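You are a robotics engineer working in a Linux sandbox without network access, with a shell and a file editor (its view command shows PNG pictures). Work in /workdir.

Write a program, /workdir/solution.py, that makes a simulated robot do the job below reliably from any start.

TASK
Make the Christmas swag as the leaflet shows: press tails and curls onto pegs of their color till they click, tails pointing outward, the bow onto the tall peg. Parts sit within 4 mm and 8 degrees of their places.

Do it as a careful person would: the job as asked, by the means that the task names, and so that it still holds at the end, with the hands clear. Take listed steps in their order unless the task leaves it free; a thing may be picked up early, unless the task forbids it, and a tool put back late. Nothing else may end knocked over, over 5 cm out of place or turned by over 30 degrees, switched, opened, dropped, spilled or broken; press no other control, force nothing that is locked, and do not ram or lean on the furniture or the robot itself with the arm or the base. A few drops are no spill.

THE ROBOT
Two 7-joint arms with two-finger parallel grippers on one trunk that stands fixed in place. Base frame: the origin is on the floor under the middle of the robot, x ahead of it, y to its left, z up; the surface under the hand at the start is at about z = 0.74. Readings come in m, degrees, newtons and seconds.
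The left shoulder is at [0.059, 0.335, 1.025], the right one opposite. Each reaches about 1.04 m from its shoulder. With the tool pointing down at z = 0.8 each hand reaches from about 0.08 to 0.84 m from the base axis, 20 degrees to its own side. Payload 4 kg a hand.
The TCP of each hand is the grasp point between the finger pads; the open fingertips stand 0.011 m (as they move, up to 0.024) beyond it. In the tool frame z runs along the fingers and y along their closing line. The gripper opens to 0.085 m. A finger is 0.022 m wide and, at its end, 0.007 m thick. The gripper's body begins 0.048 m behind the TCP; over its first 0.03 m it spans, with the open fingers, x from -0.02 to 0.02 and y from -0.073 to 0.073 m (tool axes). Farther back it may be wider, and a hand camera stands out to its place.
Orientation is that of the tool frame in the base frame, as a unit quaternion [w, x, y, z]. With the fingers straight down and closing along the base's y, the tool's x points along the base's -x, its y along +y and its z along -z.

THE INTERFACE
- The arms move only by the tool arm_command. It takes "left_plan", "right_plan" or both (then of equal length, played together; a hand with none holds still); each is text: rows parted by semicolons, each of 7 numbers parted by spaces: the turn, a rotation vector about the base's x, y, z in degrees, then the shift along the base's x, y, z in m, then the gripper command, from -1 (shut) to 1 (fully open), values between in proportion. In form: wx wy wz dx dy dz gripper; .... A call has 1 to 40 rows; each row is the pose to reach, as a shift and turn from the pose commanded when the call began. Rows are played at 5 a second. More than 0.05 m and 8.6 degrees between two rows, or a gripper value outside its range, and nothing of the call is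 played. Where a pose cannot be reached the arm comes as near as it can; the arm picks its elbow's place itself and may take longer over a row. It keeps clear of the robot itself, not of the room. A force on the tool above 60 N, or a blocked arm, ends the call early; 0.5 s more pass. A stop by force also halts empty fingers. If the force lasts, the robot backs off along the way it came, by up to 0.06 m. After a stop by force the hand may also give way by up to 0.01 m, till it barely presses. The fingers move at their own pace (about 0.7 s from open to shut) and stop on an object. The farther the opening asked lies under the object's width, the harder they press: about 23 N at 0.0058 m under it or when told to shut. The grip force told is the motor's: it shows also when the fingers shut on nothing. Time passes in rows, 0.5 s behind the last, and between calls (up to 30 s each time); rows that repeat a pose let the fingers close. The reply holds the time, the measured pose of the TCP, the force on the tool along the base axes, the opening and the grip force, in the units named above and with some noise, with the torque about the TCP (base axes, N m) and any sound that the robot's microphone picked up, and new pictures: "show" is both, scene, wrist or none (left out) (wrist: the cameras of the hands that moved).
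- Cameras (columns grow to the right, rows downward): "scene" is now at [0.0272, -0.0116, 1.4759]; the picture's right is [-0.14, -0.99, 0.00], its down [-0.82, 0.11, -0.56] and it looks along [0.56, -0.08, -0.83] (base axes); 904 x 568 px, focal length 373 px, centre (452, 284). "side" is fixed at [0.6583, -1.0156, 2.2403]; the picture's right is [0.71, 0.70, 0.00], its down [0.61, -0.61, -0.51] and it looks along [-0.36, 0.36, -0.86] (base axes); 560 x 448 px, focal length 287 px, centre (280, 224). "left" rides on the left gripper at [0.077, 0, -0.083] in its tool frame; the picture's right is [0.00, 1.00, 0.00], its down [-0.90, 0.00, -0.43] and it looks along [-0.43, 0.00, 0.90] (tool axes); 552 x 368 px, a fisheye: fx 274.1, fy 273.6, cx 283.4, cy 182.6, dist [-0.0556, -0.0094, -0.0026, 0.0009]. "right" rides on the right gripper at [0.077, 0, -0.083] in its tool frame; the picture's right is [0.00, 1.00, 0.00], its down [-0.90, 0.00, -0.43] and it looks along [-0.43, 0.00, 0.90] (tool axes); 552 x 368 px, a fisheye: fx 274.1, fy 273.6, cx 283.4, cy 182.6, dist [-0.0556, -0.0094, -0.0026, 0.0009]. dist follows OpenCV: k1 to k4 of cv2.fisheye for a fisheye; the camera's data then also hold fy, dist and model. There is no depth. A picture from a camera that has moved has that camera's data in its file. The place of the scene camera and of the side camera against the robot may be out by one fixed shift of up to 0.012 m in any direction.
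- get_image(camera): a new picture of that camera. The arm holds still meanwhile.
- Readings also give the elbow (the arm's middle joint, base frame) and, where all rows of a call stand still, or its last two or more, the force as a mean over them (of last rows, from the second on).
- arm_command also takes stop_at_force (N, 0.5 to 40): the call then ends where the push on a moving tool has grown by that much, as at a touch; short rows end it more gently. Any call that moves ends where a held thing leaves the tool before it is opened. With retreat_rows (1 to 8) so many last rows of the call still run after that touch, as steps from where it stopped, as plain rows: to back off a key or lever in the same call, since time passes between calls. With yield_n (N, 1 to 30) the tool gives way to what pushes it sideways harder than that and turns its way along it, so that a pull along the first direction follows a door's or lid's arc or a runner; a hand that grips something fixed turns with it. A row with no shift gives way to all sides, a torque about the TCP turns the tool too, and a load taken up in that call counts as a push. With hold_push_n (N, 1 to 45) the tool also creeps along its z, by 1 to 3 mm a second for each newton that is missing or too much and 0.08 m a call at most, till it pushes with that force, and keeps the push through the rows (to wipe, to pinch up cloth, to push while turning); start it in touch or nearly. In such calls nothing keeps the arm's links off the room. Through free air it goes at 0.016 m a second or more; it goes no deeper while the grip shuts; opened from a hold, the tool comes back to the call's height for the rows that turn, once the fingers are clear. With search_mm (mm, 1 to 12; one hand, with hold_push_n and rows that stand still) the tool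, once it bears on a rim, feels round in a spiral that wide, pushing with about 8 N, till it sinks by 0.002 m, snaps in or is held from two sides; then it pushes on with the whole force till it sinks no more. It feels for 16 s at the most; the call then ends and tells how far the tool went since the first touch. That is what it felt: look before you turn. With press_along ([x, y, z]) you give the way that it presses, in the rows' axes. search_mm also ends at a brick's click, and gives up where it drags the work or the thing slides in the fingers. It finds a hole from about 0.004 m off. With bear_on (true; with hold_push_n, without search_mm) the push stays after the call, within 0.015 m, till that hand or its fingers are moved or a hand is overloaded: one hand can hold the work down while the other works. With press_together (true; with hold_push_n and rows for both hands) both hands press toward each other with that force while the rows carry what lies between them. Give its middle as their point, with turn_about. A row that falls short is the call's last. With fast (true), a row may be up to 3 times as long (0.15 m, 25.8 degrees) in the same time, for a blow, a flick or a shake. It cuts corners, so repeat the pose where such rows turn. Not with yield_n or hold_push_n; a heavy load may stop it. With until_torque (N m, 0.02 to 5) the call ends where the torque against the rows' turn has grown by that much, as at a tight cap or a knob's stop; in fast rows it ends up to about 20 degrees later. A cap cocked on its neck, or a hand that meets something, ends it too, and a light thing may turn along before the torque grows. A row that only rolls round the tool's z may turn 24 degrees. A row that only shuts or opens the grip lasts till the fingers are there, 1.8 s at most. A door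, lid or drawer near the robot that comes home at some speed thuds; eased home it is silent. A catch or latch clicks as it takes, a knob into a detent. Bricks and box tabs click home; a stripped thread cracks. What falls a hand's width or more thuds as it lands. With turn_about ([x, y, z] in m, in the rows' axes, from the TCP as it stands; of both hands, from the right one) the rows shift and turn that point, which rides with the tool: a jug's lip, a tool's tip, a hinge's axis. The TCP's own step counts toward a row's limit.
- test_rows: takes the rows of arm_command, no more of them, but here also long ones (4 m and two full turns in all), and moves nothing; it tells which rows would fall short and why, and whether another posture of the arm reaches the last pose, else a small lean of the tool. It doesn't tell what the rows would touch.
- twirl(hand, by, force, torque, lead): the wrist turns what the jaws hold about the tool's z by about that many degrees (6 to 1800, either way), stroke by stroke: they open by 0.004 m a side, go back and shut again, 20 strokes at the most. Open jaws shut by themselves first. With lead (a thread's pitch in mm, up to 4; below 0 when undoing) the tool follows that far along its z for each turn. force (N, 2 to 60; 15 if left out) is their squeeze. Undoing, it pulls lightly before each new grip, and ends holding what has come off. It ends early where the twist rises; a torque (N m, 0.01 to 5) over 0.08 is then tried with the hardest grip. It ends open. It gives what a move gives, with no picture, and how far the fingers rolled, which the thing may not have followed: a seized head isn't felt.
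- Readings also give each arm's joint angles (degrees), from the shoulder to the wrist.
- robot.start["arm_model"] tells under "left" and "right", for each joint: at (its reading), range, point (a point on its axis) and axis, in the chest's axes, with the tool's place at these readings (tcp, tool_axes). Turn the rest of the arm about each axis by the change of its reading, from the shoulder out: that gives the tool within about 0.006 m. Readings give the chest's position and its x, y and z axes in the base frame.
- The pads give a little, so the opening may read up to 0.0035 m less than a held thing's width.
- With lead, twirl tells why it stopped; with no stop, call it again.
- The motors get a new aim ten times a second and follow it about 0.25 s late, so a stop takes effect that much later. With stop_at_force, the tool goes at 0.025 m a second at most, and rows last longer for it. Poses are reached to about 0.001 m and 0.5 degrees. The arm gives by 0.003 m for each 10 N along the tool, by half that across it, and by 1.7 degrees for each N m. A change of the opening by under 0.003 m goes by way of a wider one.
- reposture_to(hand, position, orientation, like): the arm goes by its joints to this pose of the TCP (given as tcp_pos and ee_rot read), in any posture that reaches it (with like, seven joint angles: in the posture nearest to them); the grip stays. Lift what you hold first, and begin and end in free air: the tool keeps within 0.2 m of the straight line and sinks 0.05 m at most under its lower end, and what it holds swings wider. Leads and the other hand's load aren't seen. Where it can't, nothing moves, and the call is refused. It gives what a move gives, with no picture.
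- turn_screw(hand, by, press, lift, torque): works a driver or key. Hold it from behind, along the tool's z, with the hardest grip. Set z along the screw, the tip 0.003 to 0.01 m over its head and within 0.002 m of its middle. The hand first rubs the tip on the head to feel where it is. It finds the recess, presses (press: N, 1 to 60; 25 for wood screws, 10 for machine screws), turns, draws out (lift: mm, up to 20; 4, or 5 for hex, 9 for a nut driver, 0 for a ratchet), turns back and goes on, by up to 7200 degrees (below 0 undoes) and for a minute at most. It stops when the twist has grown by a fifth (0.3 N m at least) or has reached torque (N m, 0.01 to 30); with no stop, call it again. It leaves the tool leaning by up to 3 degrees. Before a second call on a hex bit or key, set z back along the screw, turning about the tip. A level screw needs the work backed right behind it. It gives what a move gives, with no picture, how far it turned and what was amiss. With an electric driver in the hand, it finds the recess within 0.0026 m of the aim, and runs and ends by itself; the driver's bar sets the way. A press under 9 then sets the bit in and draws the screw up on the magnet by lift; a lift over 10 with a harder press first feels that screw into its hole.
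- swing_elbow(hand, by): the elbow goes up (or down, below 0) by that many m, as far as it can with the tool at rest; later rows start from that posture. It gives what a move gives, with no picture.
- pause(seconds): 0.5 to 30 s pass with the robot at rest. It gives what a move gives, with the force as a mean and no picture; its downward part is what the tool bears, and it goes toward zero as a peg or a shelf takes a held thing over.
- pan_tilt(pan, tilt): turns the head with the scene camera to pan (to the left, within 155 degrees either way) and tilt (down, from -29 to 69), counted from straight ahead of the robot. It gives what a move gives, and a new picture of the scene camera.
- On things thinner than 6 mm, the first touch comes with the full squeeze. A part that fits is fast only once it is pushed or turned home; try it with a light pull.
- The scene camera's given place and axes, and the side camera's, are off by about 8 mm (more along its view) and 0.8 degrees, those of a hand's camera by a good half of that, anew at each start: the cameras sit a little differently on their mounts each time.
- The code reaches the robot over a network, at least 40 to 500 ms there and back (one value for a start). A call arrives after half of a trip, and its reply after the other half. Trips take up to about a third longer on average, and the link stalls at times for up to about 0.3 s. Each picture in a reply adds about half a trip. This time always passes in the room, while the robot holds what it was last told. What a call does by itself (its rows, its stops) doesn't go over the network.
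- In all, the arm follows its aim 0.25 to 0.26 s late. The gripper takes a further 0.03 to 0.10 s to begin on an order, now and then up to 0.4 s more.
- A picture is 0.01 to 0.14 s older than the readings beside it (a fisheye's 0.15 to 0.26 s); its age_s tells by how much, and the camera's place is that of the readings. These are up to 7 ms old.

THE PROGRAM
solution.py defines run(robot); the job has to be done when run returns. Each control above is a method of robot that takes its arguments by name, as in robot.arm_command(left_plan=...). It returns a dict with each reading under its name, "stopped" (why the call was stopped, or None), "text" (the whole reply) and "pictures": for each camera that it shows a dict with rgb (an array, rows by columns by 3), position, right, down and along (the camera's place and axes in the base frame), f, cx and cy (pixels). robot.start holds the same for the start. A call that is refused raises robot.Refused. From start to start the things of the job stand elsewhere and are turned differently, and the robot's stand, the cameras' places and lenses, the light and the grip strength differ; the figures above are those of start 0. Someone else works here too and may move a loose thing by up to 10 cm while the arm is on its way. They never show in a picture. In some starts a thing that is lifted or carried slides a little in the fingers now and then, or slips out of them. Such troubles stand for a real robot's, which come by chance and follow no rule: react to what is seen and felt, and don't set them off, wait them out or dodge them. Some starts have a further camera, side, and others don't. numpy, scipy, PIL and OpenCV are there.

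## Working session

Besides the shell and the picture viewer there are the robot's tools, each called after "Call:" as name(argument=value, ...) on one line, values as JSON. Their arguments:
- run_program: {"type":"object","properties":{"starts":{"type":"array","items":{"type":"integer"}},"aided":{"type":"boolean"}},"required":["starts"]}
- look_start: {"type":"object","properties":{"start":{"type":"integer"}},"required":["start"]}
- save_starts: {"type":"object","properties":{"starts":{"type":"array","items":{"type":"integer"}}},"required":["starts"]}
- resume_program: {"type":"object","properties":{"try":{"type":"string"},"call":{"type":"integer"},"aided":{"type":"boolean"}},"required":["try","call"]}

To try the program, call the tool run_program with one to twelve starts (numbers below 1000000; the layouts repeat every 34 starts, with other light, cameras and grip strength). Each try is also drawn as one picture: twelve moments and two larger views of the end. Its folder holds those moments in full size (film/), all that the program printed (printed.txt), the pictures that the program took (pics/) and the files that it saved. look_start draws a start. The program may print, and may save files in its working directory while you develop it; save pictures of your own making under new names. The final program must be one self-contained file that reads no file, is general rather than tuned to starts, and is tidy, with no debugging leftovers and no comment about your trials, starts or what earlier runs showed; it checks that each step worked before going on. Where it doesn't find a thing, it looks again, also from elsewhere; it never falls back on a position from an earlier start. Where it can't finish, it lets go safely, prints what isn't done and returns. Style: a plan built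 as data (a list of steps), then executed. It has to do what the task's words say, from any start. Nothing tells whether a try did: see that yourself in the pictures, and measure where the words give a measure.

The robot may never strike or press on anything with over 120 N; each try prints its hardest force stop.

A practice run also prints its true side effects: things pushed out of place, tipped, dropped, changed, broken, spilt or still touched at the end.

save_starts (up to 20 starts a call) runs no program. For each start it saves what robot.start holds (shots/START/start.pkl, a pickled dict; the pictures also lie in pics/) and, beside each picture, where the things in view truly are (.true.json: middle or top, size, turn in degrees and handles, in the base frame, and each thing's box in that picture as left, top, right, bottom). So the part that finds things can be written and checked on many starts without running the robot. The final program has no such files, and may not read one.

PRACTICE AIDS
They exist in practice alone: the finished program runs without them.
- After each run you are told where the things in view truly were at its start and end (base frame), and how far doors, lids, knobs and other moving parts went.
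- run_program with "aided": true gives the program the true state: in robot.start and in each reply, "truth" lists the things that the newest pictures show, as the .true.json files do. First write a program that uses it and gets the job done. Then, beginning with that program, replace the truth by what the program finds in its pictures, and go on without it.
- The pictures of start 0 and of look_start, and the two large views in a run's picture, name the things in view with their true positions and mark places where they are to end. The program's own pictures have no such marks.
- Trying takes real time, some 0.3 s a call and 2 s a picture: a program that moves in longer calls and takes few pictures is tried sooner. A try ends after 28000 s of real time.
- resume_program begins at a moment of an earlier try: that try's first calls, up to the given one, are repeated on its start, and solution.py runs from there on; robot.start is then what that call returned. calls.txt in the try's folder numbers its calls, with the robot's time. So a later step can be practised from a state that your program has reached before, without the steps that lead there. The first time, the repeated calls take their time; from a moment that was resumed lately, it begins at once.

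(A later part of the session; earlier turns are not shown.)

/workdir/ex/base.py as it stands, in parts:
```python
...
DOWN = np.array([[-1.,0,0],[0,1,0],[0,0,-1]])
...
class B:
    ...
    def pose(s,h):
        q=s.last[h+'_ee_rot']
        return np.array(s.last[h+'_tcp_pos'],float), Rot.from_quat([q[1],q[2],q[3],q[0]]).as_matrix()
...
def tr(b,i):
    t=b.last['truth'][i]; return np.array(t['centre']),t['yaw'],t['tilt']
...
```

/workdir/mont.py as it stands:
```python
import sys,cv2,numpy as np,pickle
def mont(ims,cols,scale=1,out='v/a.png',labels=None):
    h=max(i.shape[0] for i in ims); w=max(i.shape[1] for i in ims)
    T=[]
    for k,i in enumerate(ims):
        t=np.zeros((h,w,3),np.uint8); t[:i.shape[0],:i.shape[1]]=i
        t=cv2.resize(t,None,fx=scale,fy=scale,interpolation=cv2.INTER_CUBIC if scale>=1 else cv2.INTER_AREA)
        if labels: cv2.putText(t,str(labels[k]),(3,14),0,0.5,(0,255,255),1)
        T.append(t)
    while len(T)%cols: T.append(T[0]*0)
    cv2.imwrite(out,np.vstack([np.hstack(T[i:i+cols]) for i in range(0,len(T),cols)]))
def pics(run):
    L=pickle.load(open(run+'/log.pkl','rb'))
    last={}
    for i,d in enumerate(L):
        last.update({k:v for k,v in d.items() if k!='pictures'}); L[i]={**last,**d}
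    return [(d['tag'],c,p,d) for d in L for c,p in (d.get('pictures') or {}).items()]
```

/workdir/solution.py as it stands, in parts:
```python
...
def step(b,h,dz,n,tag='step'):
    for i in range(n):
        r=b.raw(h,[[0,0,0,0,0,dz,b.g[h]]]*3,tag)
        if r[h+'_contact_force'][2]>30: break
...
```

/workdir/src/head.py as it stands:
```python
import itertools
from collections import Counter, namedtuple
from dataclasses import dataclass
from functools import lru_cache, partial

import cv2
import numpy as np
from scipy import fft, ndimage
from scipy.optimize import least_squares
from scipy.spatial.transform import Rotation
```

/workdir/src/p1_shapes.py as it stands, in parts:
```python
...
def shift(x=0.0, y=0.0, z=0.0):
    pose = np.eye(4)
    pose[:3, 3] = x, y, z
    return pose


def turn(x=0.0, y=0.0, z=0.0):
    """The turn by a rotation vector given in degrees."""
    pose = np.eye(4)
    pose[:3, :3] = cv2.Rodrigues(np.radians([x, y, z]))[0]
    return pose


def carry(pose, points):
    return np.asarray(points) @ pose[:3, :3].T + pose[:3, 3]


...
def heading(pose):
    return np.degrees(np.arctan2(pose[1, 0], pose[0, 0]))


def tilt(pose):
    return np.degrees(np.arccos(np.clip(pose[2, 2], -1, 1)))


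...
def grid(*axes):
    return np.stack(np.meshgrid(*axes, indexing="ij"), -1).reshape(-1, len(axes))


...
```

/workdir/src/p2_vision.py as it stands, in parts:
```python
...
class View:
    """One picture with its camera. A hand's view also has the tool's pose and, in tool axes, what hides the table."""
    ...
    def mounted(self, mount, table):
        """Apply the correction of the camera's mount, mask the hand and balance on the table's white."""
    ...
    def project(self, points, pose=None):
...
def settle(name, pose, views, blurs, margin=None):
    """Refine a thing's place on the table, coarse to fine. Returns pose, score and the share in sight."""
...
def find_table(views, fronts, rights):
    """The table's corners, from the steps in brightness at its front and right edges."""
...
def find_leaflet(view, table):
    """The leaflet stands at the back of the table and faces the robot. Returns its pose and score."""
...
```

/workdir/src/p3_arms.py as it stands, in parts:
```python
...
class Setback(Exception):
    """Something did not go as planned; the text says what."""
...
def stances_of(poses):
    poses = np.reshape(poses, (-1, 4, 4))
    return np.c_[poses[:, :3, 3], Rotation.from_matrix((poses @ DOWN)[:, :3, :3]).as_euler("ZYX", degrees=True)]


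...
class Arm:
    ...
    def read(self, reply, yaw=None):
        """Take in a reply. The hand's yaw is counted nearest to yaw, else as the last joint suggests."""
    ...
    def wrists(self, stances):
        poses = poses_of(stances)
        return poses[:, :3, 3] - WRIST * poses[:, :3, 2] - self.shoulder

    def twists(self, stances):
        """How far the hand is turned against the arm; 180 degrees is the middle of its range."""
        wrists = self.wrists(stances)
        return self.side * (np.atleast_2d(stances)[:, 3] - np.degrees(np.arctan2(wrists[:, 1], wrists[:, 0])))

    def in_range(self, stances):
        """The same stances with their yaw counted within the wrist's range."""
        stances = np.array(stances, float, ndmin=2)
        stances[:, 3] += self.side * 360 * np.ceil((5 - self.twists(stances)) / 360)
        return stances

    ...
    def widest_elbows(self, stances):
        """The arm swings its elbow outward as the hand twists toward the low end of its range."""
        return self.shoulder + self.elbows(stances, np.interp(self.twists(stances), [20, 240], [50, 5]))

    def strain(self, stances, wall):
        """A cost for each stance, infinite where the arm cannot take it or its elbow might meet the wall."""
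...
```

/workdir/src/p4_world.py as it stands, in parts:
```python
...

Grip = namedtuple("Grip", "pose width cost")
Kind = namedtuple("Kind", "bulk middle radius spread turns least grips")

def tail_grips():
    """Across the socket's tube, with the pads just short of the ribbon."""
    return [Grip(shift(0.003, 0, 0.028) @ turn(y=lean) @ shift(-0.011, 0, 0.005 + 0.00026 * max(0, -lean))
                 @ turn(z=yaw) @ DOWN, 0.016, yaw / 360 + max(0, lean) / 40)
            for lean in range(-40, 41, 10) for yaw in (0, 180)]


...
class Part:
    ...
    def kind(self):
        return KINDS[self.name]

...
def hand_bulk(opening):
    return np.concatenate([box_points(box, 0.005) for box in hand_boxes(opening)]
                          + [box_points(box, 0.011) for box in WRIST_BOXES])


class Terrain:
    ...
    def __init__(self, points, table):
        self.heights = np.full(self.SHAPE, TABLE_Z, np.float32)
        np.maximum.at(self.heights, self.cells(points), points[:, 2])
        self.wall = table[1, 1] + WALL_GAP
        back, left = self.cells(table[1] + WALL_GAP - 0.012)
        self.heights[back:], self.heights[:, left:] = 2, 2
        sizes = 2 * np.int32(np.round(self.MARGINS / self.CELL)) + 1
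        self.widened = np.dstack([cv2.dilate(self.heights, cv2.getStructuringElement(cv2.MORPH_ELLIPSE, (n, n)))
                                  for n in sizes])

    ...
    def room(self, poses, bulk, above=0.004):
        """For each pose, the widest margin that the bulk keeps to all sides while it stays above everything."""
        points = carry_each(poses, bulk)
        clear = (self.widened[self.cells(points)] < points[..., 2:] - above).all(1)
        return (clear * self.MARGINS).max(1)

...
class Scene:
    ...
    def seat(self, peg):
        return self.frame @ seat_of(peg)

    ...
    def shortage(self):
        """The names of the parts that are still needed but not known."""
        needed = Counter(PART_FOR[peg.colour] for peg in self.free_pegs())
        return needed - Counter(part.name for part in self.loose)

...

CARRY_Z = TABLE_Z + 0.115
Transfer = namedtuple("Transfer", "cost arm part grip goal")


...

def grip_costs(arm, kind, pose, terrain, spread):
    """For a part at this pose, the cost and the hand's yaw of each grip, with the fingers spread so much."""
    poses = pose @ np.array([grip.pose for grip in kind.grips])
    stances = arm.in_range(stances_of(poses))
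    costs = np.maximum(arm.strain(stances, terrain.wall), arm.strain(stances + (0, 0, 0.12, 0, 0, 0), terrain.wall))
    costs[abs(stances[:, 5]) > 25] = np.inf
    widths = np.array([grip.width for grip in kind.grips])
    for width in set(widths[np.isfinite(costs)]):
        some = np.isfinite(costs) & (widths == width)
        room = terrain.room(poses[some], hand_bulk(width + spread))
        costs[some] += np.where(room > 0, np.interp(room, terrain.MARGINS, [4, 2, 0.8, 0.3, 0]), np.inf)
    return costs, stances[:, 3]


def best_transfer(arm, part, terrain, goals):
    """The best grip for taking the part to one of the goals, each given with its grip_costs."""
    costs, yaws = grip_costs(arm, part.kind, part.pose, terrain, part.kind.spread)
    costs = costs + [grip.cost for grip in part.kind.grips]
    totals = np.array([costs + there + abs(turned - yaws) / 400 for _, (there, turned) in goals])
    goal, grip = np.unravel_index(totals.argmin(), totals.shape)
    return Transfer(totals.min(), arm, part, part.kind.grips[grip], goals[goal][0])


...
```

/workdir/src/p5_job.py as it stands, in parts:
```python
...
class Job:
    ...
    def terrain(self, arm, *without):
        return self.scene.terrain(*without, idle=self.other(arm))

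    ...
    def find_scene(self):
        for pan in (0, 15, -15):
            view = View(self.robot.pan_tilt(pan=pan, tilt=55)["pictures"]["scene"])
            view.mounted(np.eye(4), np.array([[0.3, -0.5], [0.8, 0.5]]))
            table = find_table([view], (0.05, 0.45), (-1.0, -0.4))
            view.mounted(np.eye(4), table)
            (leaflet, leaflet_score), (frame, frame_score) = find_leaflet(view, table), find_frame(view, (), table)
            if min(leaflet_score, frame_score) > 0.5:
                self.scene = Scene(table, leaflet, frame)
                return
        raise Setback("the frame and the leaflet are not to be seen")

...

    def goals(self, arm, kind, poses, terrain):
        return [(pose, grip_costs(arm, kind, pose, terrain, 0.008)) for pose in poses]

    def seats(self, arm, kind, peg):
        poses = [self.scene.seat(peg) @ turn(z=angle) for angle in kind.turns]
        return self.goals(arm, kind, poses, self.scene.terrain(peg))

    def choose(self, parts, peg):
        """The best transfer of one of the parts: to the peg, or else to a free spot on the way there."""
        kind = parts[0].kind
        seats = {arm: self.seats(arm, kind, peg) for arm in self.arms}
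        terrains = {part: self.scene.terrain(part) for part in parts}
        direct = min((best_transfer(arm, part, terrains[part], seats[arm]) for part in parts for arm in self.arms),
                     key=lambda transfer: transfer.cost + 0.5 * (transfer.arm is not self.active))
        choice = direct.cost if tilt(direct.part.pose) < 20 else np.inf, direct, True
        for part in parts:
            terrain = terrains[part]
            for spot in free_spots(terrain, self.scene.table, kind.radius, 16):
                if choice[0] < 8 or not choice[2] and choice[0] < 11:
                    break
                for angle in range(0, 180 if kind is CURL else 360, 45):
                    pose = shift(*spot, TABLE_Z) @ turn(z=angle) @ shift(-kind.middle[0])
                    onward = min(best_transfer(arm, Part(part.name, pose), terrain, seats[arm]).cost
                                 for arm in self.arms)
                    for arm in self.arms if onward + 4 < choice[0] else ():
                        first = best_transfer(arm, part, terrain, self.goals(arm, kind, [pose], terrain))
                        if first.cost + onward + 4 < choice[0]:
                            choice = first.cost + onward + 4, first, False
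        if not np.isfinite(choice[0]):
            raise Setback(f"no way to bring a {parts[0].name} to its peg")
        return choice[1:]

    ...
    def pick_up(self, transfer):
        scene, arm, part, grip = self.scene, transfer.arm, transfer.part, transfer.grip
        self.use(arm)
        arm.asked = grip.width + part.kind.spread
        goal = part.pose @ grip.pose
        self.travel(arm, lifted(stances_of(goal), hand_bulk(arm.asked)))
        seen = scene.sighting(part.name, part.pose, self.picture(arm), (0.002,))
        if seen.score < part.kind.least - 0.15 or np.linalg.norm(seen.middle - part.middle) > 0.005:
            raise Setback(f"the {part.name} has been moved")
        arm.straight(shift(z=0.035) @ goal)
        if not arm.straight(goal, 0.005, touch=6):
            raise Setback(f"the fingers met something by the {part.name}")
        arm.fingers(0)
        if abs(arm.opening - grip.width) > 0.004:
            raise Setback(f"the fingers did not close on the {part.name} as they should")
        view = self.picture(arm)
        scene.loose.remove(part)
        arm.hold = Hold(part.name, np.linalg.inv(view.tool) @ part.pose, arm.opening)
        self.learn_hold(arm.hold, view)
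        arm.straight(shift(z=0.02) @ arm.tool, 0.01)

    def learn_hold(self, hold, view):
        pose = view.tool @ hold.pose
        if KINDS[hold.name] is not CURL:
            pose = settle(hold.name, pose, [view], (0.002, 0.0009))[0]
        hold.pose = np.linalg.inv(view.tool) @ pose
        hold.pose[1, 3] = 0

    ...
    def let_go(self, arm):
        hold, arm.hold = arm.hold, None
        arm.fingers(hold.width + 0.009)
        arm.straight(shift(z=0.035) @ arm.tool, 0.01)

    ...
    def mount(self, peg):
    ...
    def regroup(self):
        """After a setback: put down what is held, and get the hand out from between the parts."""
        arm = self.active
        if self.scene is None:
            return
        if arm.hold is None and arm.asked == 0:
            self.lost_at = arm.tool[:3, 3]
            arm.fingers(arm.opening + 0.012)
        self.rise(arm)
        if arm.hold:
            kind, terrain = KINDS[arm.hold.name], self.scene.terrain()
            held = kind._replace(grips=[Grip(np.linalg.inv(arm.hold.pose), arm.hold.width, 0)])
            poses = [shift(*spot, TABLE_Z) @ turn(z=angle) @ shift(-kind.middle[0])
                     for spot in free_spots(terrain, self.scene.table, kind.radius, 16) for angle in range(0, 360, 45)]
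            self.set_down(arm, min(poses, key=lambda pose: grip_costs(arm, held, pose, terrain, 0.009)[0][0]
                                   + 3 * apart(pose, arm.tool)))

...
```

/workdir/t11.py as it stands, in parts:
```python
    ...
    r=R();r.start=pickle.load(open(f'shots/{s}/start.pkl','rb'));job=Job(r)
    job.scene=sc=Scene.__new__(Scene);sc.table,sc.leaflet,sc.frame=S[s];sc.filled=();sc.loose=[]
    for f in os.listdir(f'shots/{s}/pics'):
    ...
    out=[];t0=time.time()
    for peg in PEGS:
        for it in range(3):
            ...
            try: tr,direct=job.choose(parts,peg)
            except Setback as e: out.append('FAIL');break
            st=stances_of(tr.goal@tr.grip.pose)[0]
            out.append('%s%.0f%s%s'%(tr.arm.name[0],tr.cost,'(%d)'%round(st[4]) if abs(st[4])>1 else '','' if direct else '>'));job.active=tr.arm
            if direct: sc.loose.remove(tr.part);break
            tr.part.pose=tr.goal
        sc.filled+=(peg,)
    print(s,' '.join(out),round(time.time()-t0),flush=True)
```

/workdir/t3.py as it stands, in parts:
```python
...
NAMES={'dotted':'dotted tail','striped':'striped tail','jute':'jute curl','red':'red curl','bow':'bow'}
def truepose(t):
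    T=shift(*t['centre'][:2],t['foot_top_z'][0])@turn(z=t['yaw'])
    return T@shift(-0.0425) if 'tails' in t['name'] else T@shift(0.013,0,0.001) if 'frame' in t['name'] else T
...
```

```bash
cd /workdir; cat v/o1.txt v/o2.txt
```

```text
0 l1 l2(10) l2(-10)> r1 l2(20) r1 r1 r1 r2(-10) l0 l0 l1(15) l2(15) r0 r0 r2 - - - r2(20)> r1(10) 30
1 l1 l4(-10) l4(-20)> l1 l6(40) r2(-10) r1 r3 r4(-20) l0 l0 l0 l1 l0 l0 r2 - - - r2(20)> r1(10) 32
2 l0 l1 l1 l2 l1 r2 r1 l3(20) l0 l0 l0 l3(30) r0 r0 - - - - r1(10) 23
3 l1 l1 l1 l2 l1 r1 r3 r1 l0 l0 l1(15) l2 l1(15) r0 r2 - - - r4(30) 29
4 l1 l0 l1 l0 r2(20) r2(10) r1 r1 l0 l0 l1(15) l1(15) l1(15) r0 r4(30)> r2 - - - r2(20) 30
5 r0 r1(10) l2 l2(-10) r1 r1 r2 r3(-10) l0 l0 l0 l1 r0 r0 r2 - - - r3(20) 25
6 l1 l0 l1 l1 r1 r1 r2 l2(10) l0 l0 l1(15) l3(-15) r0 r0 r4(30)> r2 - - - r2(20) 35
7 l1 l0 l1 l1 l1 r2(10) r1 r1 l0 l0 l1(15) l2(15) r1(15) r0 r7(30) - - - r3(30)> r2(20) 31
8 l1 l2 l3(-10) l4(30) r1 r2(10) r4 r2(-10) l0 l1 l1(15) l2(15) r0 r0 r3 - - - r1(20)> r1 30
9 l1 l0 l1 l2(10) l2 r2 r2 r1 l0 l1 l1(15) l4(30) r1(15) r0 r3 - - - r2(20)> r1(10) 22
10 l1 l0 l1 l1 l1 r1 r2 r1 l0 l0 l1(15) l1(15) l1(15) r1(15) - - - - r3(30)> r2(20) 19
11 l1 r3(-10) FAIL FAIL r1 r1 r2 r1 r0 l0 l0 l1(15) r0 r0 r2 - - - r2(20) 54
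12 l0 l1 l1 l2 r0 r1 r1 l2(10) l0 l0 l1 FAIL l0 r0 r2 - - - r3(20) 46
13 l1 l1(-10) l2(10) l3(10) r1 r1 r2 r4(-20) l0 l0 l3(-15) l4(30) r0 r0 r2 - - - r2(20) 31
14 l1 l1 l2 l1 r0 r1 r1 l1 l0 l0 l0 l0 r0 r2(15) r8(30)> r2 - - - r4(20) 60
15 l1 l0 l3(-10) l7(-20) l1 r2 r3 r1 l0 l0 l1(15) l1(15) r1(15) r0 r3 - - - r3(30)> r2(20) 32
16 l0 l1 l2(10)> l2(-10) l5(-20) l1 r3 r1 r2(10)> r2(10) l0 l0 l1 l5(-15) r0 r0 r2 - - - r1(20) 34
17 l1 l1 l1 r1 r1 r1 r3 r3(-10) l0 l0 l0 FAIL r0 r0 r2 - - - r3(10) 52
18 l1 l2 r1 l3(-10) r1 r1 r1 r1 l0 l0 l1 l4(30) r0 r0 r3 - - - r3(30) 25
19 l1 l0 l1 l3(20) r1(10) r1 r1 r1 l0 l0 l2(15) l3(30) r0 r0 r10(45)> r2 - - - r3(30) 53
20 l1 l1 l1 FAIL l1 r1 r1 r1 l0 l0 l1 l2(15) r0 r0 - - - - r2(20) 28
21 l1 l0 l1 l3(10) l3(20) r3(20) r1 r1 l0 l0 l1 l8(45) l0 r1 r5(15) - - - r6(40) 25
22 l1 l1 l1 FAIL l1 r2 r1 r2(20) l0 l0 l1(15) l2(15) l0 r0 r2 - - - r2(20) 43
23 l1 l3(-10) l2(-10) l2(10) l2(10) r2(10) r1 l3(10) l0 l0 l0 l1 l0 r0 r5(15) - - - r1(10)> r2(20) 30
24 l1 l1 l1 l1 r1(10) r1 r1 r1 l0 l0 l0 l1 r0 r0 r2 - - - r5(30)> r1(10) 30
25 l1 l0 l2(10) l0 r1 r1 r2 r6(30) l0 l0 l0 l1(15) r0 r0 r2 - - - r2(20)> r1 25
26 l1 l1 l2 l2(20) l0 l2(10) r1 r1 l0 l0 l0 l1(15) l0 r0 r5(15) - - - r3(30) 24
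27 l1 l1 l1 l3 l1 r1 r1 r1 l0 l0 l0 l0 l1(15) r0 r2 - - - r1(20) 28
28 l1 l1 r2(10) l2(20) r1 r2 r1 r3(-10) l0 l0 l1(15) l1(15) r0 r0 r2 - - - r3(20) 26
29 l1 r1 l2(10) l5(30) r1 r1 r2 r2(-10) l0 l0 l1 l1(15) r0 r1(15) r15(45) - - - r2(20) 49
30 l1 l1 l1 l5(20) l1 r1 r1 r0 l0 l0 l1(15) l1(15) r0 r0 r2 - - - r2(20) 34
31 l1 l3 l2(-10) l3(20) l1 r1 r2 r1 l0 l0 l0 l2(15) r0 r0 r2 - - - r2(20)> r0 32
```

```bash
cd /workdir; sleep 45; tail -2 v/o2.txt; cat > t12.py <<'E'
src=open('t11.py').read().replace("except Setback as e: out.append('FAIL');break","""except Setback as e:
                out.append('FAIL')
                for part in parts:
                    print(s,peg,'part',part.pose[:2,3].round(3),round(heading(part.pose)),'table',sc.table.ravel().round(3),'near',sorted((round(np.linalg.norm((o.middle-part.middle)[:2]),3),o.name) for o in sc.loose if o is not part)[:2])
                    T=sc.terrain(part)
                    for arm in job.arms:
                        c,y=grip_costs(arm,part.kind,part.pose,T,part.kind.spread);P=part.pose@np.array([g.pose for g in part.kind.grips]);st=arm.in_range(stances_of(P))
                        print('  ',arm.name,'pick ok',np.isfinite(c).sum(),'seat ok',[int(np.isfinite(g[1][0]).sum()) for g in job.seats(arm,part.kind,peg)],'strain ok',np.isfinite(arm.strain(st,T.wall)).sum(),'nowall',np.isfinite(arm.strain(st,9)).sum())
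                        if arm.name=='left' and part.kind is TAIL: print(np.c_[st[:,4],arm.twists(st),np.linalg.norm(arm.wrists(st),axis=1),arm.widest_elbows(st)[:,1],arm.strain(st,T.wall),T.room(P,hand_bulk(0.04))].round(3)[::1].T)
                break""").replace("for peg in PEGS:","for peg in PEGS[:12]:")
exec(src)
E
python3 t12.py 11 20 22 12 17 2>&1 | cut -c1-200
```

```text
31 l1 l3 l2(-10) l3(20) l1 r1 r2 r1 l0 l0 l0 l2(15) r0 r0 r2 - - - r2(20)> r0 32
32 l1 l0 l1 l6(40) r1(10) r2 r1 r1 l0 l0 l1(15) l1(15) r0 r0 FAIL FAIL FAIL FAIL r4(30)> r1(10) 119
11 Peg(colour='green', x=0.105, y=0.0586, heading=80) part [0.287 0.563] -111 table [ 0.23  -0.782  0.93   0.608] near [(np.float64(0.261), 'dotted tail'), (np.float64(0.313), 'jute curl')]
   left pick ok 0 seat ok [10] strain ok 2 nowall 12
[[-40.     40.    -30.     30.    -20.     20.    -10.     10.     -0.     -0.     10.    -10.     20.    -20.     30.    -30.     40.    -40.   ]
 [194.472  14.472 195.865  15.865 197.721  17.721 200.194  20.194 203.501  23.501 207.991  27.991 214.165  34.165 222.589  42.589 233.621  53.621]
 [  0.525   0.525   0.48    0.48    0.433   0.433   0.384   0.384   0.334   0.334   0.285   0.285   0.238   0.238   0.195   0.195   0.163   0.163]
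 [  0.652   0.726   0.625   0.713   0.596   0.699   0.569   0.686   0.545   0.675   0.524   0.666   0.509   0.66    0.493   0.646   0.453   0.602]
 [    inf     inf     inf     inf     inf     inf     inf     inf   0.        inf   0.488     inf     inf     inf     inf     inf     inf     inf]
 [  0.      0.      0.      0.      0.      0.      0.      0.      0.      0.      0.      0.      0.      0.014   0.      0.014   0.014   0.014]]
   right pick ok 0 seat ok [18] strain ok 0 nowall 0
11 Peg(colour='green', x=0.105, y=0.0586, heading=80) part [0.49  0.571] -20 table [ 0.23  -0.782  0.93   0.608] near [(np.float64(0.144), 'jute curl'), (np.float64(0.235), 'jute curl')]
   left pick ok 0 seat ok [10] strain ok 10 nowall 18
[[-40.     40.    -30.     30.    -20.     20.    -10.     10.     -0.     -0.     10.    -10.     20.    -20.     30.    -30.     40.    -40.   ]
 [286.583 106.583 293.003 113.003 299.392 119.392 305.36  125.36  310.662 130.662 315.229 135.229 319.076 139.076 322.235 142.235 324.77  144.77 ]
 [  0.384   0.384   0.4     0.4     0.424   0.424   0.455   0.455   0.489   0.489   0.526   0.526   0.564   0.564   0.601   0.601   0.638   0.638]
 [  0.597   0.675   0.562   0.65    0.534   0.626   0.514   0.606   0.498   0.587   0.485   0.568   0.473   0.549   0.462   0.529   0.451   0.508]
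 [    inf     inf     inf     inf   1.528     inf   0.978     inf   0.422     inf   0.76      inf   1.092   1.2     2.174   2.9     3.277   4.6  ]
 [  0.      0.      0.      0.      0.      0.      0.      0.      0.      0.      0.      0.      0.      0.      0.      0.      0.      0.   ]]
   right pick ok 0 seat ok [18] strain ok 0 nowall 0
11 Peg(colour='green', x=0.105, y=-0.0586, heading=-80) part [0.287 0.563] -111 table [ 0.23  -0.782  0.93   0.608] near [(np.float64(0.261), 'dotted tail'), (np.float64(0.313), 'jute curl')]
   left pick ok 0 seat ok [16] strain ok 2 nowall 12
[[-40.     40.    -30.     30.    -20.     20.    -10.     10.     -0.     -0.     10.    -10.     20.    -20.     30.    -30.     40.    -40.   ]
 [194.472  14.472 195.865  15.865 197.721  17.721 200.194  20.194 203.501  23.501 207.991  27.991 214.165  34.165 222.589  42.589 233.621  53.621]
 [  0.525   0.525   0.48    0.48    0.433   0.433   0.384   0.384   0.334   0.334   0.285   0.285   0.238   0.238   0.195   0.195   0.163   0.163]
 [  0.652   0.726   0.625   0.713   0.596   0.699   0.569   0.686   0.545   0.675   0.524   0.666   0.509   0.66    0.493   0.646   0.453   0.602]
 [    inf     inf     inf     inf     inf     inf     inf     inf   0.        inf   0.488     inf     inf     inf     inf     inf     inf     inf]
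 [  0.      0.      0.      0.      0.      0.      0.      0.      0.      0.      0.      0.      0.      0.014   0.      0.014   0.014   0.014]]
   right pick ok 0 seat ok [13] strain ok 0 nowall 0
11 Peg(colour='green', x=0.105, y=-0.0586, heading=-80) part [0.49  0.571] -20 table [ 0.23  -0.782  0.93   0.608] near [(np.float64(0.144), 'jute curl'), (np.float64(0.235), 'jute curl')]
   left pick ok 0 seat ok [16] strain ok 10 nowall 18
[[-40.     40.    -30.     30.    -20.     20.    -10.     10.     -0.     -0.     10.    -10.     20.    -20.     30.    -30.     40.    -40.   ]
 [286.583 106.583 293.003 113.003 299.392 119.392 305.36  125.36  310.662 130.662 315.229 135.229 319.076 139.076 322.235 142.235 324.77  144.77 ]
 [  0.384   0.384   0.4     0.4     0.424   0.424   0.455   0.455   0.489   0.489   0.526   0.526   0.564   0.564   0.601   0.601   0.638   0.638]
 [  0.597   0.675   0.562   0.65    0.534   0.626   0.514   0.606   0.498   0.587   0.485   0.568   0.473   0.549   0.462   0.529   0.451   0.508]
 [    inf     inf     inf     inf   1.528     inf   0.978     inf   0.422     inf   0.76      inf   1.092   1.2     2.174   2.9     3.277   4.6  ]
 [  0.      0.      0.      0.      0.      0.      0.      0.      0.      0.      0.      0.      0.      0.      0.      0.      0.      0.   ]]
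   right pick ok 0 seat ok [13] strain ok 0 nowall 0
11 l1 r3(-10) FAIL FAIL r1 r1 r2 r1 r0 l0 l0 l1(15) 59
20 Peg(colour='green', x=0.105, y=-0.0586, heading=-80) part [0.777 0.431] 107 table [ 0.218 -0.71   0.918  0.68 ] near [(np.float64(0.153), 'jute curl'), (np.float64(0.172), 'jute curl')]
   left pick ok 0 seat ok [16] strain ok 8 nowall 8
[[-40.     40.    -30.     30.    -20.     20.    -10.     10.     -0.     -0.     10.    -10.     20.    -20.     30.    -30.     40.    -40.   ]
 [114.957 294.957 111.807 291.807 108.195 288.195 104.216 284.216 100.005 280.005  95.692 275.692  91.421 271.421  87.37  267.37   83.7   263.7  ]
 [  0.789   0.789   0.77    0.77    0.754   0.754   0.739   0.739   0.728   0.728   0.721   0.721   0.716   0.716   0.716   0.716   0.719   0.719]
 [  0.274   0.274   0.299   0.299   0.326   0.326   0.356   0.356   0.413   0.39    0.455   0.421   0.49    0.452   0.519   0.48    0.541   0.505]
 [    inf     inf     inf     inf     inf     inf     inf     inf     inf     inf   1.135   1.494   1.352   1.904   2.253   3.554   3.287   5.346]
 [  0.      0.      0.      0.      0.      0.      0.      0.      0.      0.014   0.008   0.024   0.024   0.024   0.024   0.024   0.      0.   ]]
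   right pick ok 0 seat ok [17] strain ok 0 nowall 0
20 l1 l1 l1 FAIL l1 r1 r1 r1 l0 l0 l1 l2(15) 31
22 Peg(colour='green', x=0.105, y=-0.0586, heading=-80) part [0.271 0.758] -37 table [ 0.216 -0.606  0.916  0.784] near [(np.float64(0.269), 'jute curl'), (np.float64(0.306), 'jute curl')]
   left pick ok 0 seat ok [17] strain ok 18 nowall 18
[[-40.     40.    -30.     30.    -20.     20.    -10.     10.     -0.     -0.     10.    -10.     20.    -20.     30.    -30.     40.    -40.   ]
 [236.607  56.607 240.772  60.772 245.752  65.752 251.46   71.46  257.706  77.706 264.248  84.248 270.78   90.78  276.936  96.936 282.411 102.411]
 [  0.561   0.561   0.537   0.537   0.515   0.515   0.497   0.497   0.483   0.483   0.474   0.474   0.47    0.47    0.472   0.472   0.479   0.479]
 [  0.684   0.691   0.661   0.682   0.637   0.674   0.616   0.668   0.599   0.665   0.584   0.662   0.573   0.66    0.564   0.657   0.557   0.652]
 [  4.6     3.023   2.9     2.104   1.2     1.171   0.6     0.776   0.      0.372   0.335   0.863   0.69    1.354   1.591   2.951   2.487   4.6  ]
 [  0.      0.      0.      0.      0.      0.      0.      0.      0.      0.      0.      0.      0.      0.      0.      0.      0.      0.   ]]
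   right pick ok 0 seat ok [9] strain ok 0 nowall 0
22 l1 l1 l1 FAIL l1 r2 r1 r2(20) l0 l0 l1(15) l2(15) 28
12 Peg(colour='tan', x=0.162, y=0.0, heading=0) part [0.823 0.555] -76 table [ 0.232 -0.59   0.932  0.8  ] near [(np.float64(0.707), 'red curl'), (np.float64(0.822), 'red curl')]
   left pick ok 0 seat ok [78, 78, 78, 78] strain ok 40 nowall 40
   right pick ok 0 seat ok [11, 11, 11, 11] strain ok 0 nowall 0
12 l0 l1 l1 l2 r0 r1 r1 l2(10) l0 l0 l1 FAIL 41
17 Peg(colour='tan', x=0.162, y=0.0, heading=0) part [0.708 0.226] 3 table [ 0.194 -0.738  0.894  0.652] near [(np.float64(0.661), 'red curl'), (np.float64(0.67), 'bow')]
   left pick ok 0 seat ok [43, 43, 43, 43] strain ok 118 nowall 118
   right pick ok 0 seat ok [80, 80, 80, 80] strain ok 20 nowall 20
17 l1 l1 l1 r1 r1 r1 r3 r3(-10) l0 l0 l0 FAIL 49
```

```bash
cd /workdir; cat > t13.py <<'E'
from t3 import *
import json
S=pickle.load(open('scenes.pkl','rb'));O={}
for s in range(34):
    p=pickle.load(open(f'shots/{s}/start.pkl','rb'))['pictures']['scene'];v=View(p)
    T=json.load(open(f'shots/{s}/pics/000_scene.true.json'));T=T if isinstance(T,list) else T['things']
    if s==0: print(T[1])
    def res(x):
        P=v.given@shift(*x[:3]/1000)@turn(*x[3:]);r=[]
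        for t in T:
            c=carry(shift(*t['centre'])@turn(z=t['yaw']),grid(*[[-a/2,a/2] for a in t['size']]));uv=v.project(c,P)
            r+=list(np.r_[uv.min(0),uv.max(0)]-[x for k,x in t.items() if 'box' in k][0])
        return np.r_[r,x[:3]/30]
    f=least_squares(res,np.zeros(6),loss='soft_l1');M=shift(*f.x[:3]/1000)@turn(*f.x[3:])
    v.mounted(M,S[s][0]);tab=find_table([v],(0.05,0.45),(-1.0,-0.4));v.mounted(M,tab)
    socks=np.array([truepose(t)[:2,3] for t in T if 'tails' in t['name']]);curls=np.array([t['centre'][:2] for t in T if 'curl' in t['name']])
    print(s,round(np.median(abs(f.fun)),1),tab[0].round(3),(tab-S[s][0])[0].round(3),'tail-wall',(tab[1,1]+0.02-socks[:,1].max()).round(3),'curl-wall',(tab[1,1]+0.02-curls[:,1].max()).round(3),'front',(np.r_[socks[:,0],curls[:,0]].min()-tab[0,0]).round(3),'right',(np.r_[socks[:,1],curls[:,1]].min()-tab[0,1]).round(3))
    L,ls=find_leaflet(v,tab);O[s]=(tab,L,S[s][2],ls)
pickle.dump(O,open('scenes2.pkl','wb'))
E
python3 t13.py
```

```text
{'name': 'dotted ribbon tails', 'centre': [0.33, 0.364, 0.757], 'size': [0.102, 0.127, 0.034], 'yaw': -6.0, 'tilt': 0, 'foot_top_z': [0.74, 0.774], 'box': [213, 356, 278, 406]}
0 5.0 [ 0.228 -0.434] [-0.014  0.312] tail-wall 0.425 curl-wall 0.458 front 0.056 right -0.278
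1 5.6 [ 0.176 -0.732] [-0.018 -0.004] tail-wall 0.065 curl-wall 0.114 front 0.043 right 0.064
2 6.3 [ 0.178 -0.638] [ 0.008 -0.026] tail-wall 0.077 curl-wall 0.227 front 0.051 right 0.096
3 4.2 [ 0.276 -0.644] [ 0.004 -0.034] tail-wall 0.07 curl-wall 0.169 front 0.038 right 0.119
4 5.5 [ 0.276 -0.684] [ 0.018 -0.056] tail-wall 0.081 curl-wall 0.198 front 0.034 right 0.123
5 4.3 [ 0.178 -0.48 ] [0.004 0.278] tail-wall 0.405 curl-wall 0.37 front 0.019 right -0.205
6 5.4 [ 0.23  -0.764] [ 0.    -0.034] tail-wall 0.059 curl-wall 0.026 front 0.05 right 0.146Traceback (most recent call last):
  File "/workdir/t13.py", line 14, in <module>
    f=least_squares(res,np.zeros(6),loss='soft_l1');M=shift(*f.x[:3]/1000)@turn(*f.x[3:])
    return func(*args, **kwargs)
    vector_fun = VectorFunction(
        fun_wrapped,
    ...<6 lines>...
        workers=workers
    )
    self._update_fun()
    ~~~~~~~~~~~~~~~~^^
    self.f = self.fun_wrapped(xp_copy(self.x))
             ~~~~~~~~~~~~~~~~^^^^^^^^^^^^^^^^^
    return np.atleast_1d(self.fun(x))
                         ~~~~~~~~^^^
    return self.f(x, *self.args, **self.kwargs)
           ~~~~~~^^^^^^^^^^^^^^^^^^^^^^^^^^^^^^
  File "/workdir/t13.py", line 12, in res
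    r+=list(np.r_[uv.min(0),uv.max(0)]-[x for k,x in t.items() if 'box' in k][0])
                                       ~~~~~~~~~~~~~~~~~~~~~~~~~~~~~~~~~~~~~~^^^
IndexError: list index out of range
```

```bash
cd /workdir; cat > t13.py <<'E'
from t3 import *
import json
S=pickle.load(open('scenes.pkl','rb'));O={}
for s in range(34):
    p=pickle.load(open(f'shots/{s}/start.pkl','rb'))['pictures']['scene'];v=View(p).mounted(np.eye(4),S[s][0])
    T=json.load(open(f'shots/{s}/pics/000_scene.true.json'));T=T if isinstance(T,list) else T['things']
    obs=[]
    for t in T:
        if 'box' not in t: continue
        n=() if 'frame' in t['name'] else [NAMES[k] for k in NAMES if k in t['name']][0];tp=truepose(t);tp[2,3]=TABLE_Z
        q,sc,_=settle(n,tp,[v],(0.012,0.008,0.004) )
        if sc>0.6:
            for pt in ([(-.2,0,0),(.2,0,0)] if n==() else [KINDS[n].middle]): obs.append((carry(tp,pt),v.project(carry(q,pt))))
    X,U=map(np.array,zip(*obs))
    f=least_squares(lambda x:np.r_[(v.project(X,v.given@shift(*x[:3]/1000)@turn(*x[3:]))-U).ravel(),x[:3]/30],np.zeros(6),loss='soft_l1');M=shift(*f.x[:3]/1000)@turn(*f.x[3:])
    v.mounted(M,S[s][0]);tab=find_table([v],(0.05,0.45),(-0.9,-0.5));v.mounted(M,tab)
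    socks=np.array([truepose(t)[:2,3] for t in T if 'tails' in t['name']]);curls=np.array([t['centre'][:2] for t in T if 'curl' in t['name']])
    print(s,len(X),round(np.median(abs(f.fun)),1),tab[0].round(3),(tab-S[s][0])[0].round(3),'tail-wall',(tab[1,1]+0.02-socks[:,1].max()).round(3),'curl-wall',(tab[1,1]+0.02-curls[:,1].max()).round(3),'front',(np.r_[socks[:,0],curls[:,0]].min()-tab[0,0]).round(3),'right',(np.r_[socks[:,1],curls[:,1]].min()-tab[0,1]).round(3))
    L,ls=find_leaflet(v,tab);O[s]=(tab,L,S[s][2],ls)
pickle.dump(O,open('scenes2.pkl','wb'))
E
python3 t13.py
```

```text
0 17 0.2 [ 0.228 -0.762] [-0.014 -0.016] tail-wall 0.097 curl-wall 0.13 front 0.056 right 0.05
1 17 0.2 [ 0.18 -0.71] [-0.014  0.018] tail-wall 0.087 curl-wall 0.136 front 0.039 right 0.042
2 16 0.2 [ 0.18 -0.61] [0.01  0.002] tail-wall 0.105 curl-wall 0.255 front 0.049 right 0.068
3 16 0.1 [ 0.278 -0.612] [ 0.006 -0.002] tail-wall 0.102 curl-wall 0.201 front 0.036 right 0.087
4 14 0.1 [ 0.278 -0.662] [ 0.02  -0.034] tail-wall 0.103 curl-wall 0.22 front 0.032 right 0.101
5 17 0.2 [ 0.18 -0.76] [ 0.006 -0.002] tail-wall 0.125 curl-wall 0.09 front 0.017 right 0.075
6 16 0.2 [ 0.228 -0.712] [-0.002  0.018] tail-wall 0.111 curl-wall 0.078 front 0.052 right 0.094
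7 16 0.2 [ 0.278 -0.61 ] [0.002 0.012] tail-wall 0.119 curl-wall 0.111 front 0.08 right 0.082
8 16 0.1 [ 0.23 -0.71] [ 0.008 -0.002] tail-wall 0.09 curl-wall 0.078 front 0.042 right 0.096
9 15 0.2 [ 0.228 -0.71 ] [ 0.016 -0.02 ] tail-wall 0.104 curl-wall 0.309 front 0.001 right 0.057
10 15 0.2 [ 0.278 -0.61 ] [-0.008 -0.006] tail-wall 0.102 curl-wall 0.137 front 0.039 right 0.066
11 17 0.2 [ 0.228 -0.76 ] [-0.002  0.022] tail-wall 0.079 curl-wall 0.209 front 0.052 right 0.092
12 15 0.2 [ 0.23 -0.56] [-0.002  0.03 ] tail-wall 0.116 curl-wall 0.116 front 0.084 right 0.104
13 16 0.3 [ 0.18 -0.76] [0.002 0.022] tail-wall 0.106 curl-wall 0.082 front 0.039 right 0.059
14 16 0.1 [ 0.228 -0.61 ] [-0.002 -0.01 ] tail-wall 0.117 curl-wall 0.114 front 0.026 right 0.068
15 15 0.2 [ 0.278 -0.56 ] [-0.006 -0.014] tail-wall 0.043 curl-wall 0.157 front 0.035 right 0.096
16 14 0.2 [ 0.18 -0.61] [-0.014  0.016] tail-wall 0.091 curl-wall 0.106 front 0.015 right 0.047
17 16 0.2 [ 0.18 -0.76] [-0.014 -0.022] tail-wall 0.104 curl-wall 0.106 front 0.03 right 0.096
18 16 0.2 [ 0.228 -0.76 ] [ 0.008 -0.026] tail-wall 0.102 curl-wall 0.177 front 0.022 right 0.065
19 15 0.1 [ 0.278 -0.712] [ 0.006 -0.022] tail-wall 0.068 curl-wall 0.103 front 0.043 right 0.113
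20 17 0.2 [ 0.228 -0.712] [ 0.01  -0.002] tail-wall 0.116 curl-wall 0.085 front 0.04 right 0.107
21 15 0.2 [ 0.278 -0.61 ] [ 0.    -0.004] tail-wall 0.135 curl-wall 0.263 front 0.011 right 0.067
22 16 0.2 [ 0.228 -0.61 ] [ 0.012 -0.004] tail-wall 0.042 curl-wall 0.089 front 0.043 right 0.082
23 15 0.2 [ 0.18 -0.61] [ 0.008 -0.008] tail-wall 0.086 curl-wall 0.245 front 0.035 right 0.044
24 16 0.1 [ 0.278 -0.66 ] [ 0.006 -0.016] tail-wall 0.131 curl-wall 0.223 front 0.039 right 0.101
25 17 0.1 [ 0.228 -0.76 ] [-0.004  0.   ] tail-wall 0.142 curl-wall 0.237 front 0.018 right 0.089
26 15 0.2 [ 0.228 -0.56 ] [ 0.006 -0.016] tail-wall 0.087 curl-wall 0.196 front 0.061 right 0.041
27 16 0.2 [ 0.23 -0.66] [ 0.006 -0.004] tail-wall 0.099 curl-wall 0.149 front 0.017 right 0.06
28 16 0.2 [ 0.228 -0.712] [-0.012 -0.01 ] tail-wall 0.092 curl-wall 0.118 front 0.036 right 0.075
29 15 0.2 [ 0.23 -0.76] [-0.002  0.008] tail-wall 0.082 curl-wall 0.259 front 0.035 right 0.087
30 16 0.3 [ 0.18 -0.66] [ 0.006 -0.03 ] tail-wall 0.106 curl-wall 0.153 front 0.017 right 0.009
31 15 0.1 [ 0.228 -0.71 ] [ 0.002 -0.008] tail-wall 0.081 curl-wall 0.196 front 0.031 right 0.094
32 15 0.2 [ 0.278 -0.71 ] [ 0.008 -0.014] tail-wall 0.056 curl-wall 0.15 front 0.031 right 0.052
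33 15 0.2 [ 0.278 -0.662] [-0.004 -0.022] tail-wall 0.11 curl-wall 0.4 front 0.046 right 0.106
```

```bash
cd /workdir
python3 - <<'E'
p='/workdir/src/p4_world.py';s=open(p).read()
s=s.replace('''Grip = namedtuple("Grip", "pose width cost")
''','''# A grip is the tool's pose in the part's axes. With a skew, the hand comes from the side by so many
# degrees and the part rights itself between the pads: good enough to fetch it out of a corner.
Grip = namedtuple("Grip", "pose width cost skew", defaults=[0])
''')
s=s.replace('''                 @ turn(z=yaw) @ DOWN, 0.016, yaw / 360 + max(0, lean) / 40)
            for lean in range(-40, 41, 10) for yaw in (0, 180)]
''','''                 @ turn(z=yaw) @ DOWN, 0.016, yaw / 360 + max(0, lean) / 40 + abs(skew) / 6, skew)
            for lean in range(-40, 41, 10) for yaw in (0, 180) for skew in (0, 10, -10, 20, -20, 30, -30)]
''')
s=s.replace('''def grip_costs(arm, kind, pose, terrain, spread):
    """For a part at this pose, the cost and the hand's yaw of each grip, with the fingers spread so much."""
    poses = pose @ np.array([grip.pose for grip in kind.grips])
''','''def approach(grip):
    """The tool's pose, in the part's axes, in which the fingers close."""
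    return shift(z=0.022 + 0.0004 * abs(grip.skew)) @ turn(x=grip.skew) @ shift(z=-0.022) @ grip.pose


def grip_costs(arm, grips, pose, terrain, spread=None):
    """For a part at this pose, the cost and the hand's yaw of each grip: to let go, or with a spread to pick up."""
    poses = pose @ np.array([grip.pose if spread is None else approach(grip) for grip in grips])
''')
s=s.replace("costs[abs(stances[:, 5]) > 25] = np.inf","costs[abs(stances[:, 5]) > 40] = np.inf")
s=s.replace("widths = np.array([grip.width for grip in kind.grips])","widths = np.array([grip.width + (spread or RELEASE) for grip in grips])").replace("hand_bulk(width + spread))\n        costs[some]","hand_bulk(width))\n        costs[some]")
s=s.replace("grip_costs(arm, part.kind, part.pose","grip_costs(arm, part.kind.grips, part.pose")
s=s.replace("CARRY_Z = TABLE_Z + 0.115\n","CARRY_Z = TABLE_Z + 0.115\nRELEASE = 0.008\n").replace("WALL_GAP - 0.012","WALL_GAP - 0.008")
open(p,'w').write(s)
p='/workdir/src/p5_job.py';s=open(p).read()
s=s.replace('''    def goals(self, arm, kind, poses, terrain):
        return [(pose, grip_costs(arm, kind, pose, terrain, 0.008)) for pose in poses]

    def seats(self, arm, kind, peg):
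        poses = [self.scene.seat(peg) @ turn(z=angle) for angle in kind.turns]
        return self.goals(arm, kind, poses, self.scene.terrain(peg))
''','''    def seats(self, arm, kind, peg):
        """The poses in which a part may sit on the peg, each with its grip_costs."""
        terrain, seats = self.scene.terrain(peg), []
        for angle in kind.turns:
            pose = self.scene.seat(peg) @ turn(z=angle)
            costs, yaws = grip_costs(arm, kind.grips, pose, terrain)
            seats.append((pose, (np.where([grip.skew for grip in kind.grips], np.inf, costs), yaws)))
        return seats
''')
s=s.replace("self.goals(arm, kind, [pose], terrain))","[(pose, grip_costs(arm, kind.grips, pose, terrain))])")
s=s.replace("goal = part.pose @ grip.pose\n        self.travel","goal = part.pose @ approach(grip)\n        self.travel")
s=s.replace("hold.width + 0.009","hold.width + RELEASE")
s=s.replace("held = kind._replace(grips=[Grip(np.linalg.inv(arm.hold.pose), arm.hold.width, 0)])","held = [Grip(np.linalg.inv(arm.hold.pose), arm.hold.width, 0)]").replace("grip_costs(arm, held, pose, terrain, 0.009)","grip_costs(arm, held, pose, terrain)")
s=s.replace("(-1.0, -0.4))","(-0.95, -0.45))")
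s=s.replace('''        self.learn_hold(arm.hold, view)
''','''        if grip.skew:
            arm.hold.pose = np.linalg.inv(grip.pose)
        else:
            self.learn_hold(arm.hold, view)
''')
s=s.replace("if abs(arm.opening - grip.width) > 0.004:","if abs(arm.opening - grip.width) > 0.004 + abs(grip.skew) / 3000:")
open(p,'w').write(s)
p='/workdir/t11.py';s=open(p).read()
s=s.replace("scenes.pkl","scenes2.pkl").replace("sc.table,sc.leaflet,sc.frame=S[s];","sc.table,sc.leaflet,sc.frame,ls=S[s];sc.leaflet=sc.leaflet if ls>0.44 else shift(sc.table[1,0]-0.2,sc.table[:,1].mean()+0.04,TABLE_Z);").replace("for peg in PEGS:","for peg in PEGS[:12]:")
s=s.replace("'' if direct else '>'))","'' if direct else 'S%d>'%tr.grip.skew))")
open(p,'w').write(s)
E
(python3 t11.py 11 12 15 17 19 > v/o1.txt 2>&1 & python3 t11.py 20 22 32 1 16 > v/o2.txt 2>&1; wait); cat v/o1.txt v/o2.txt
```

```text
11 l1 l2(10) r2(20) l5(20)S-10> l0 r1 r1 r2 r1 r0 l0 l0 l1(15) 26
12 l0 l1 l1 l1 r0 r1 r1 l2(10) l0 l0 l0 l3(30) 20
15 l1 l0 l7(-10) l12(-10)S30> l1 l1 r2 r3 r1 l0 l0 l1(15) l1(15) 57
17 l1 l1 l1 r1 r1 r1 r3 r3(-10) l0 l0 l0 l1(15) 17
19 l1 l0 l1 l5(30) r1(10) r1 r1 r1 l0 l0 l2(15) l3(30) 19
20 l1 l1 l1 l2S-10> l0 l1 r1 r1 r1 l0 l0 l1(15) l1 25
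22 l1 l1 l1 l15(40)S30> l1 l1 r2 r1 r2(20) l0 l0 l1(15) l2(15) 63
32 l1 l0 l1 l6(40) r1(10) r2 r1 r1 l0 l0 l1(15) l1(15) 16
1 l1 l4(-10) r4(20)S10> l2 l4(30) r2(-10) r1 r3 r4(-20) l0 l0 l0 l1 20
16 l0 l1 l2(10)S0> l2(-10) l2 l1 r3 r1 r2S10> r2(10) l0 l0 l0 l4(-15) 31
```

```bash
cd /workdir; cat > src/dev.py <<'E'


# ================================================================ development add-on
import pickle, time, traceback, inspect
LOG, TAGS, OUT = [], [], open("dev.txt", "w")
LAST = {"clock": 0, "n": 0}


def say(*words):
    OUT.write("%6.1f #%d " % (LAST["clock"], LAST["n"]) + " ".join(str(w) for w in words) + "\n")
    OUT.flush()


class Spy:
    def __init__(self, robot):
        self._r, self.start, self.Refused = robot, robot.start, robot.Refused
        LOG.append({"n": 0, "tags": (), **{k: v for k, v in robot.start.items() if k != "pictures"}})

    def __getattr__(self, name):
        def call(**kw):
            try:
                reply = getattr(self._r, name)(**kw)
            except self._r.Refused as e:
                say("REFUSED", name, str(e)[:300], str(kw)[:600])
                raise
            LAST["n"] += 1
            LAST["clock"] = reply.get("clock", LAST["clock"])
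            entry = {k: v for k, v in reply.items() if k != "pictures"}
            entry.update(n=LAST["n"], call=name, kw=kw, tags=tuple(TAGS),
                         cams={c: {k: v for k, v in p.items() if k != "rgb"} for c, p in (reply.get("pictures") or {}).items()})
            LOG.append(entry)
            if reply.get("stopped") and "as much as" not in reply["stopped"] or "out of reach" in reply["text"] or reply.get("heard") not in (None, "snap"):
                say("!!", name, reply.get("stopped"), reply.get("heard"), [l for l in reply["text"].split("\n") if "reach" in l])
            return reply
        return call


def pose_text(T):
    return "(%.4f %.4f %.4f y%.1f t%.0f)" % (*T[:3, 3], heading(T), tilt(T))


def traced(cls, name, after=None):
    plain = getattr(cls, name)

    def wrapper(self, *a, **k):
        TAGS.append(name)
        try:
            result = plain(self, *a, **k)
        finally:
            TAGS.pop()
        if after:
            after(self, result, *a)
        return result
    setattr(cls, name, wrapper)


def after_picture(job, view, arm):
    s = job.scene
    LOG[-1]["state"] = dict(arm=arm.name, mount=arm.mount.copy(), tool=view.tool, table=s.table.copy(), frame=s.frame.copy(),
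                            leaflet=s.leaflet.copy(), filled=[tuple(p) for p in s.filled], opening=arm.opening,
                            loose=[(p.name, p.pose.copy(), p.slant, p.score) for p in s.loose],
                            hold=arm.hold and (arm.hold.name, arm.hold.pose.copy(), arm.hold.width))


def after_choose(job, result, parts, peg):
    t, direct = result
    a, b = t.arm.in_range(stances_of(np.array([t.part.pose @ approach(t.grip), t.goal @ t.grip.pose])))
    say("  choose", len(parts), t.arm.name, pose_text(t.part.pose), "sc%.2f" % t.part.score, "cost%.1f" % t.cost,
        "twist", t.arm.twists(np.array([a, b])).round(), "lean", a[4].round(), b[4].round(), "skew", t.grip.skew,
        "" if direct else "STAGE " + pose_text(t.goal))


for _n, _a in dict(picture=after_picture, choose=after_choose,
                   calibrate=lambda j, r, arm: say("calibrated", arm.name, (arm.mount[:3, 3] * 1000).round(1), Rotation.from_matrix(arm.mount[:3, :3]).as_rotvec(degrees=True).round(2), pose_text(j.scene.frame)),
                   measure_table=lambda j, r: say("table", j.scene.table.ravel(), "leaflet", pose_text(j.scene.leaflet)),
                   find_scene=lambda j, r: say("scene", j.scene.table.ravel(), pose_text(j.scene.frame)),
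                   take_stock=lambda j, r: say("stock", len(j.scene.loose), "short", dict(j.scene.shortage())),
                   check_frame=lambda j, r, v, peg: say("  pegs", len(r), "own" if peg in r else "", pose_text(j.scene.frame)),
                   pick_up=lambda j, r, t: say("  held w%.4f" % t.arm.opening, pose_text(np.linalg.inv(t.grip.pose @ t.arm.hold.pose))),
                   press_on=lambda j, r, arm, peg, seat: say("  SNAP", len(j.scene.filled), "touches", sum("press_on" in e["tags"] and e["kw"].get("stop_at_force") == 5 for e in LOG[LAST.get("mark", 0):])),
                   examine=None, set_down=lambda j, r, *a: say("  set down"), sight_peg=None, look_at=None, use=None, rise=None,
                   regroup=None, let_go=None, check_hold=None, travel=None, mount=None).items():
    if hasattr(Job, _n):
        traced(Job, _n, _a)

_carry_out = Job.carry_out


def carry_out(self, step):
    say("STEP", step.what)
    LAST["mark"] = len(LOG)
    if len(self.scene.filled if self.scene else ()) >= LIMIT and "press" in step.what:
        return "skipped"
    return _carry_out(self, step)


Job.carry_out = carry_out
_setback = Setback.__init__
Setback.__init__ = lambda self, text: (say("SETBACK", text), _setback(self, text))[1]
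_run, _print = run, print
print = lambda *a: say("PRINT", *a)


def run(robot):
    began = time.time()
    try:
        _run(Spy(robot))
    except Exception:
        say("CRASH", traceback.format_exc())
        _print("CRASH", traceback.format_exc()[-400:])
    finally:
        pickle.dump(LOG, open("log.pkl", "wb"))
        text = open("dev.txt").read()
        _print("snaps", text.count("SNAP"), "setbacks", text.count("SETBACK"), "clock", LAST["clock"], "real", round(time.time() - began), "cpu", round(time.process_time()))
E
cat > build.sh <<'E'
#!/bin/bash
# ./build.sh [dev [LIMIT]]
cd /workdir/src
{ cat head.py p0_maps.py; for f in p1_shapes p2_vision p3_arms p4_world p5_job; do [ $f = p1_shapes ] && echo || { echo; echo; }; cat $f.py; done
  if [ "$1" = dev ]; then cat dev.py; echo "LIMIT = ${2:-99}"; [ -n "$3" ] && cat $3; fi; } > ../solution.py
python3 -c "import ast;ast.parse(open('/workdir/solution.py').read())" && wc -l ../solution.py
E
chmod +x build.sh; ./build.sh dev 2; python3 -c "import solution"; rm -f dev.txt
```

```text
1685 ../solution.py
```

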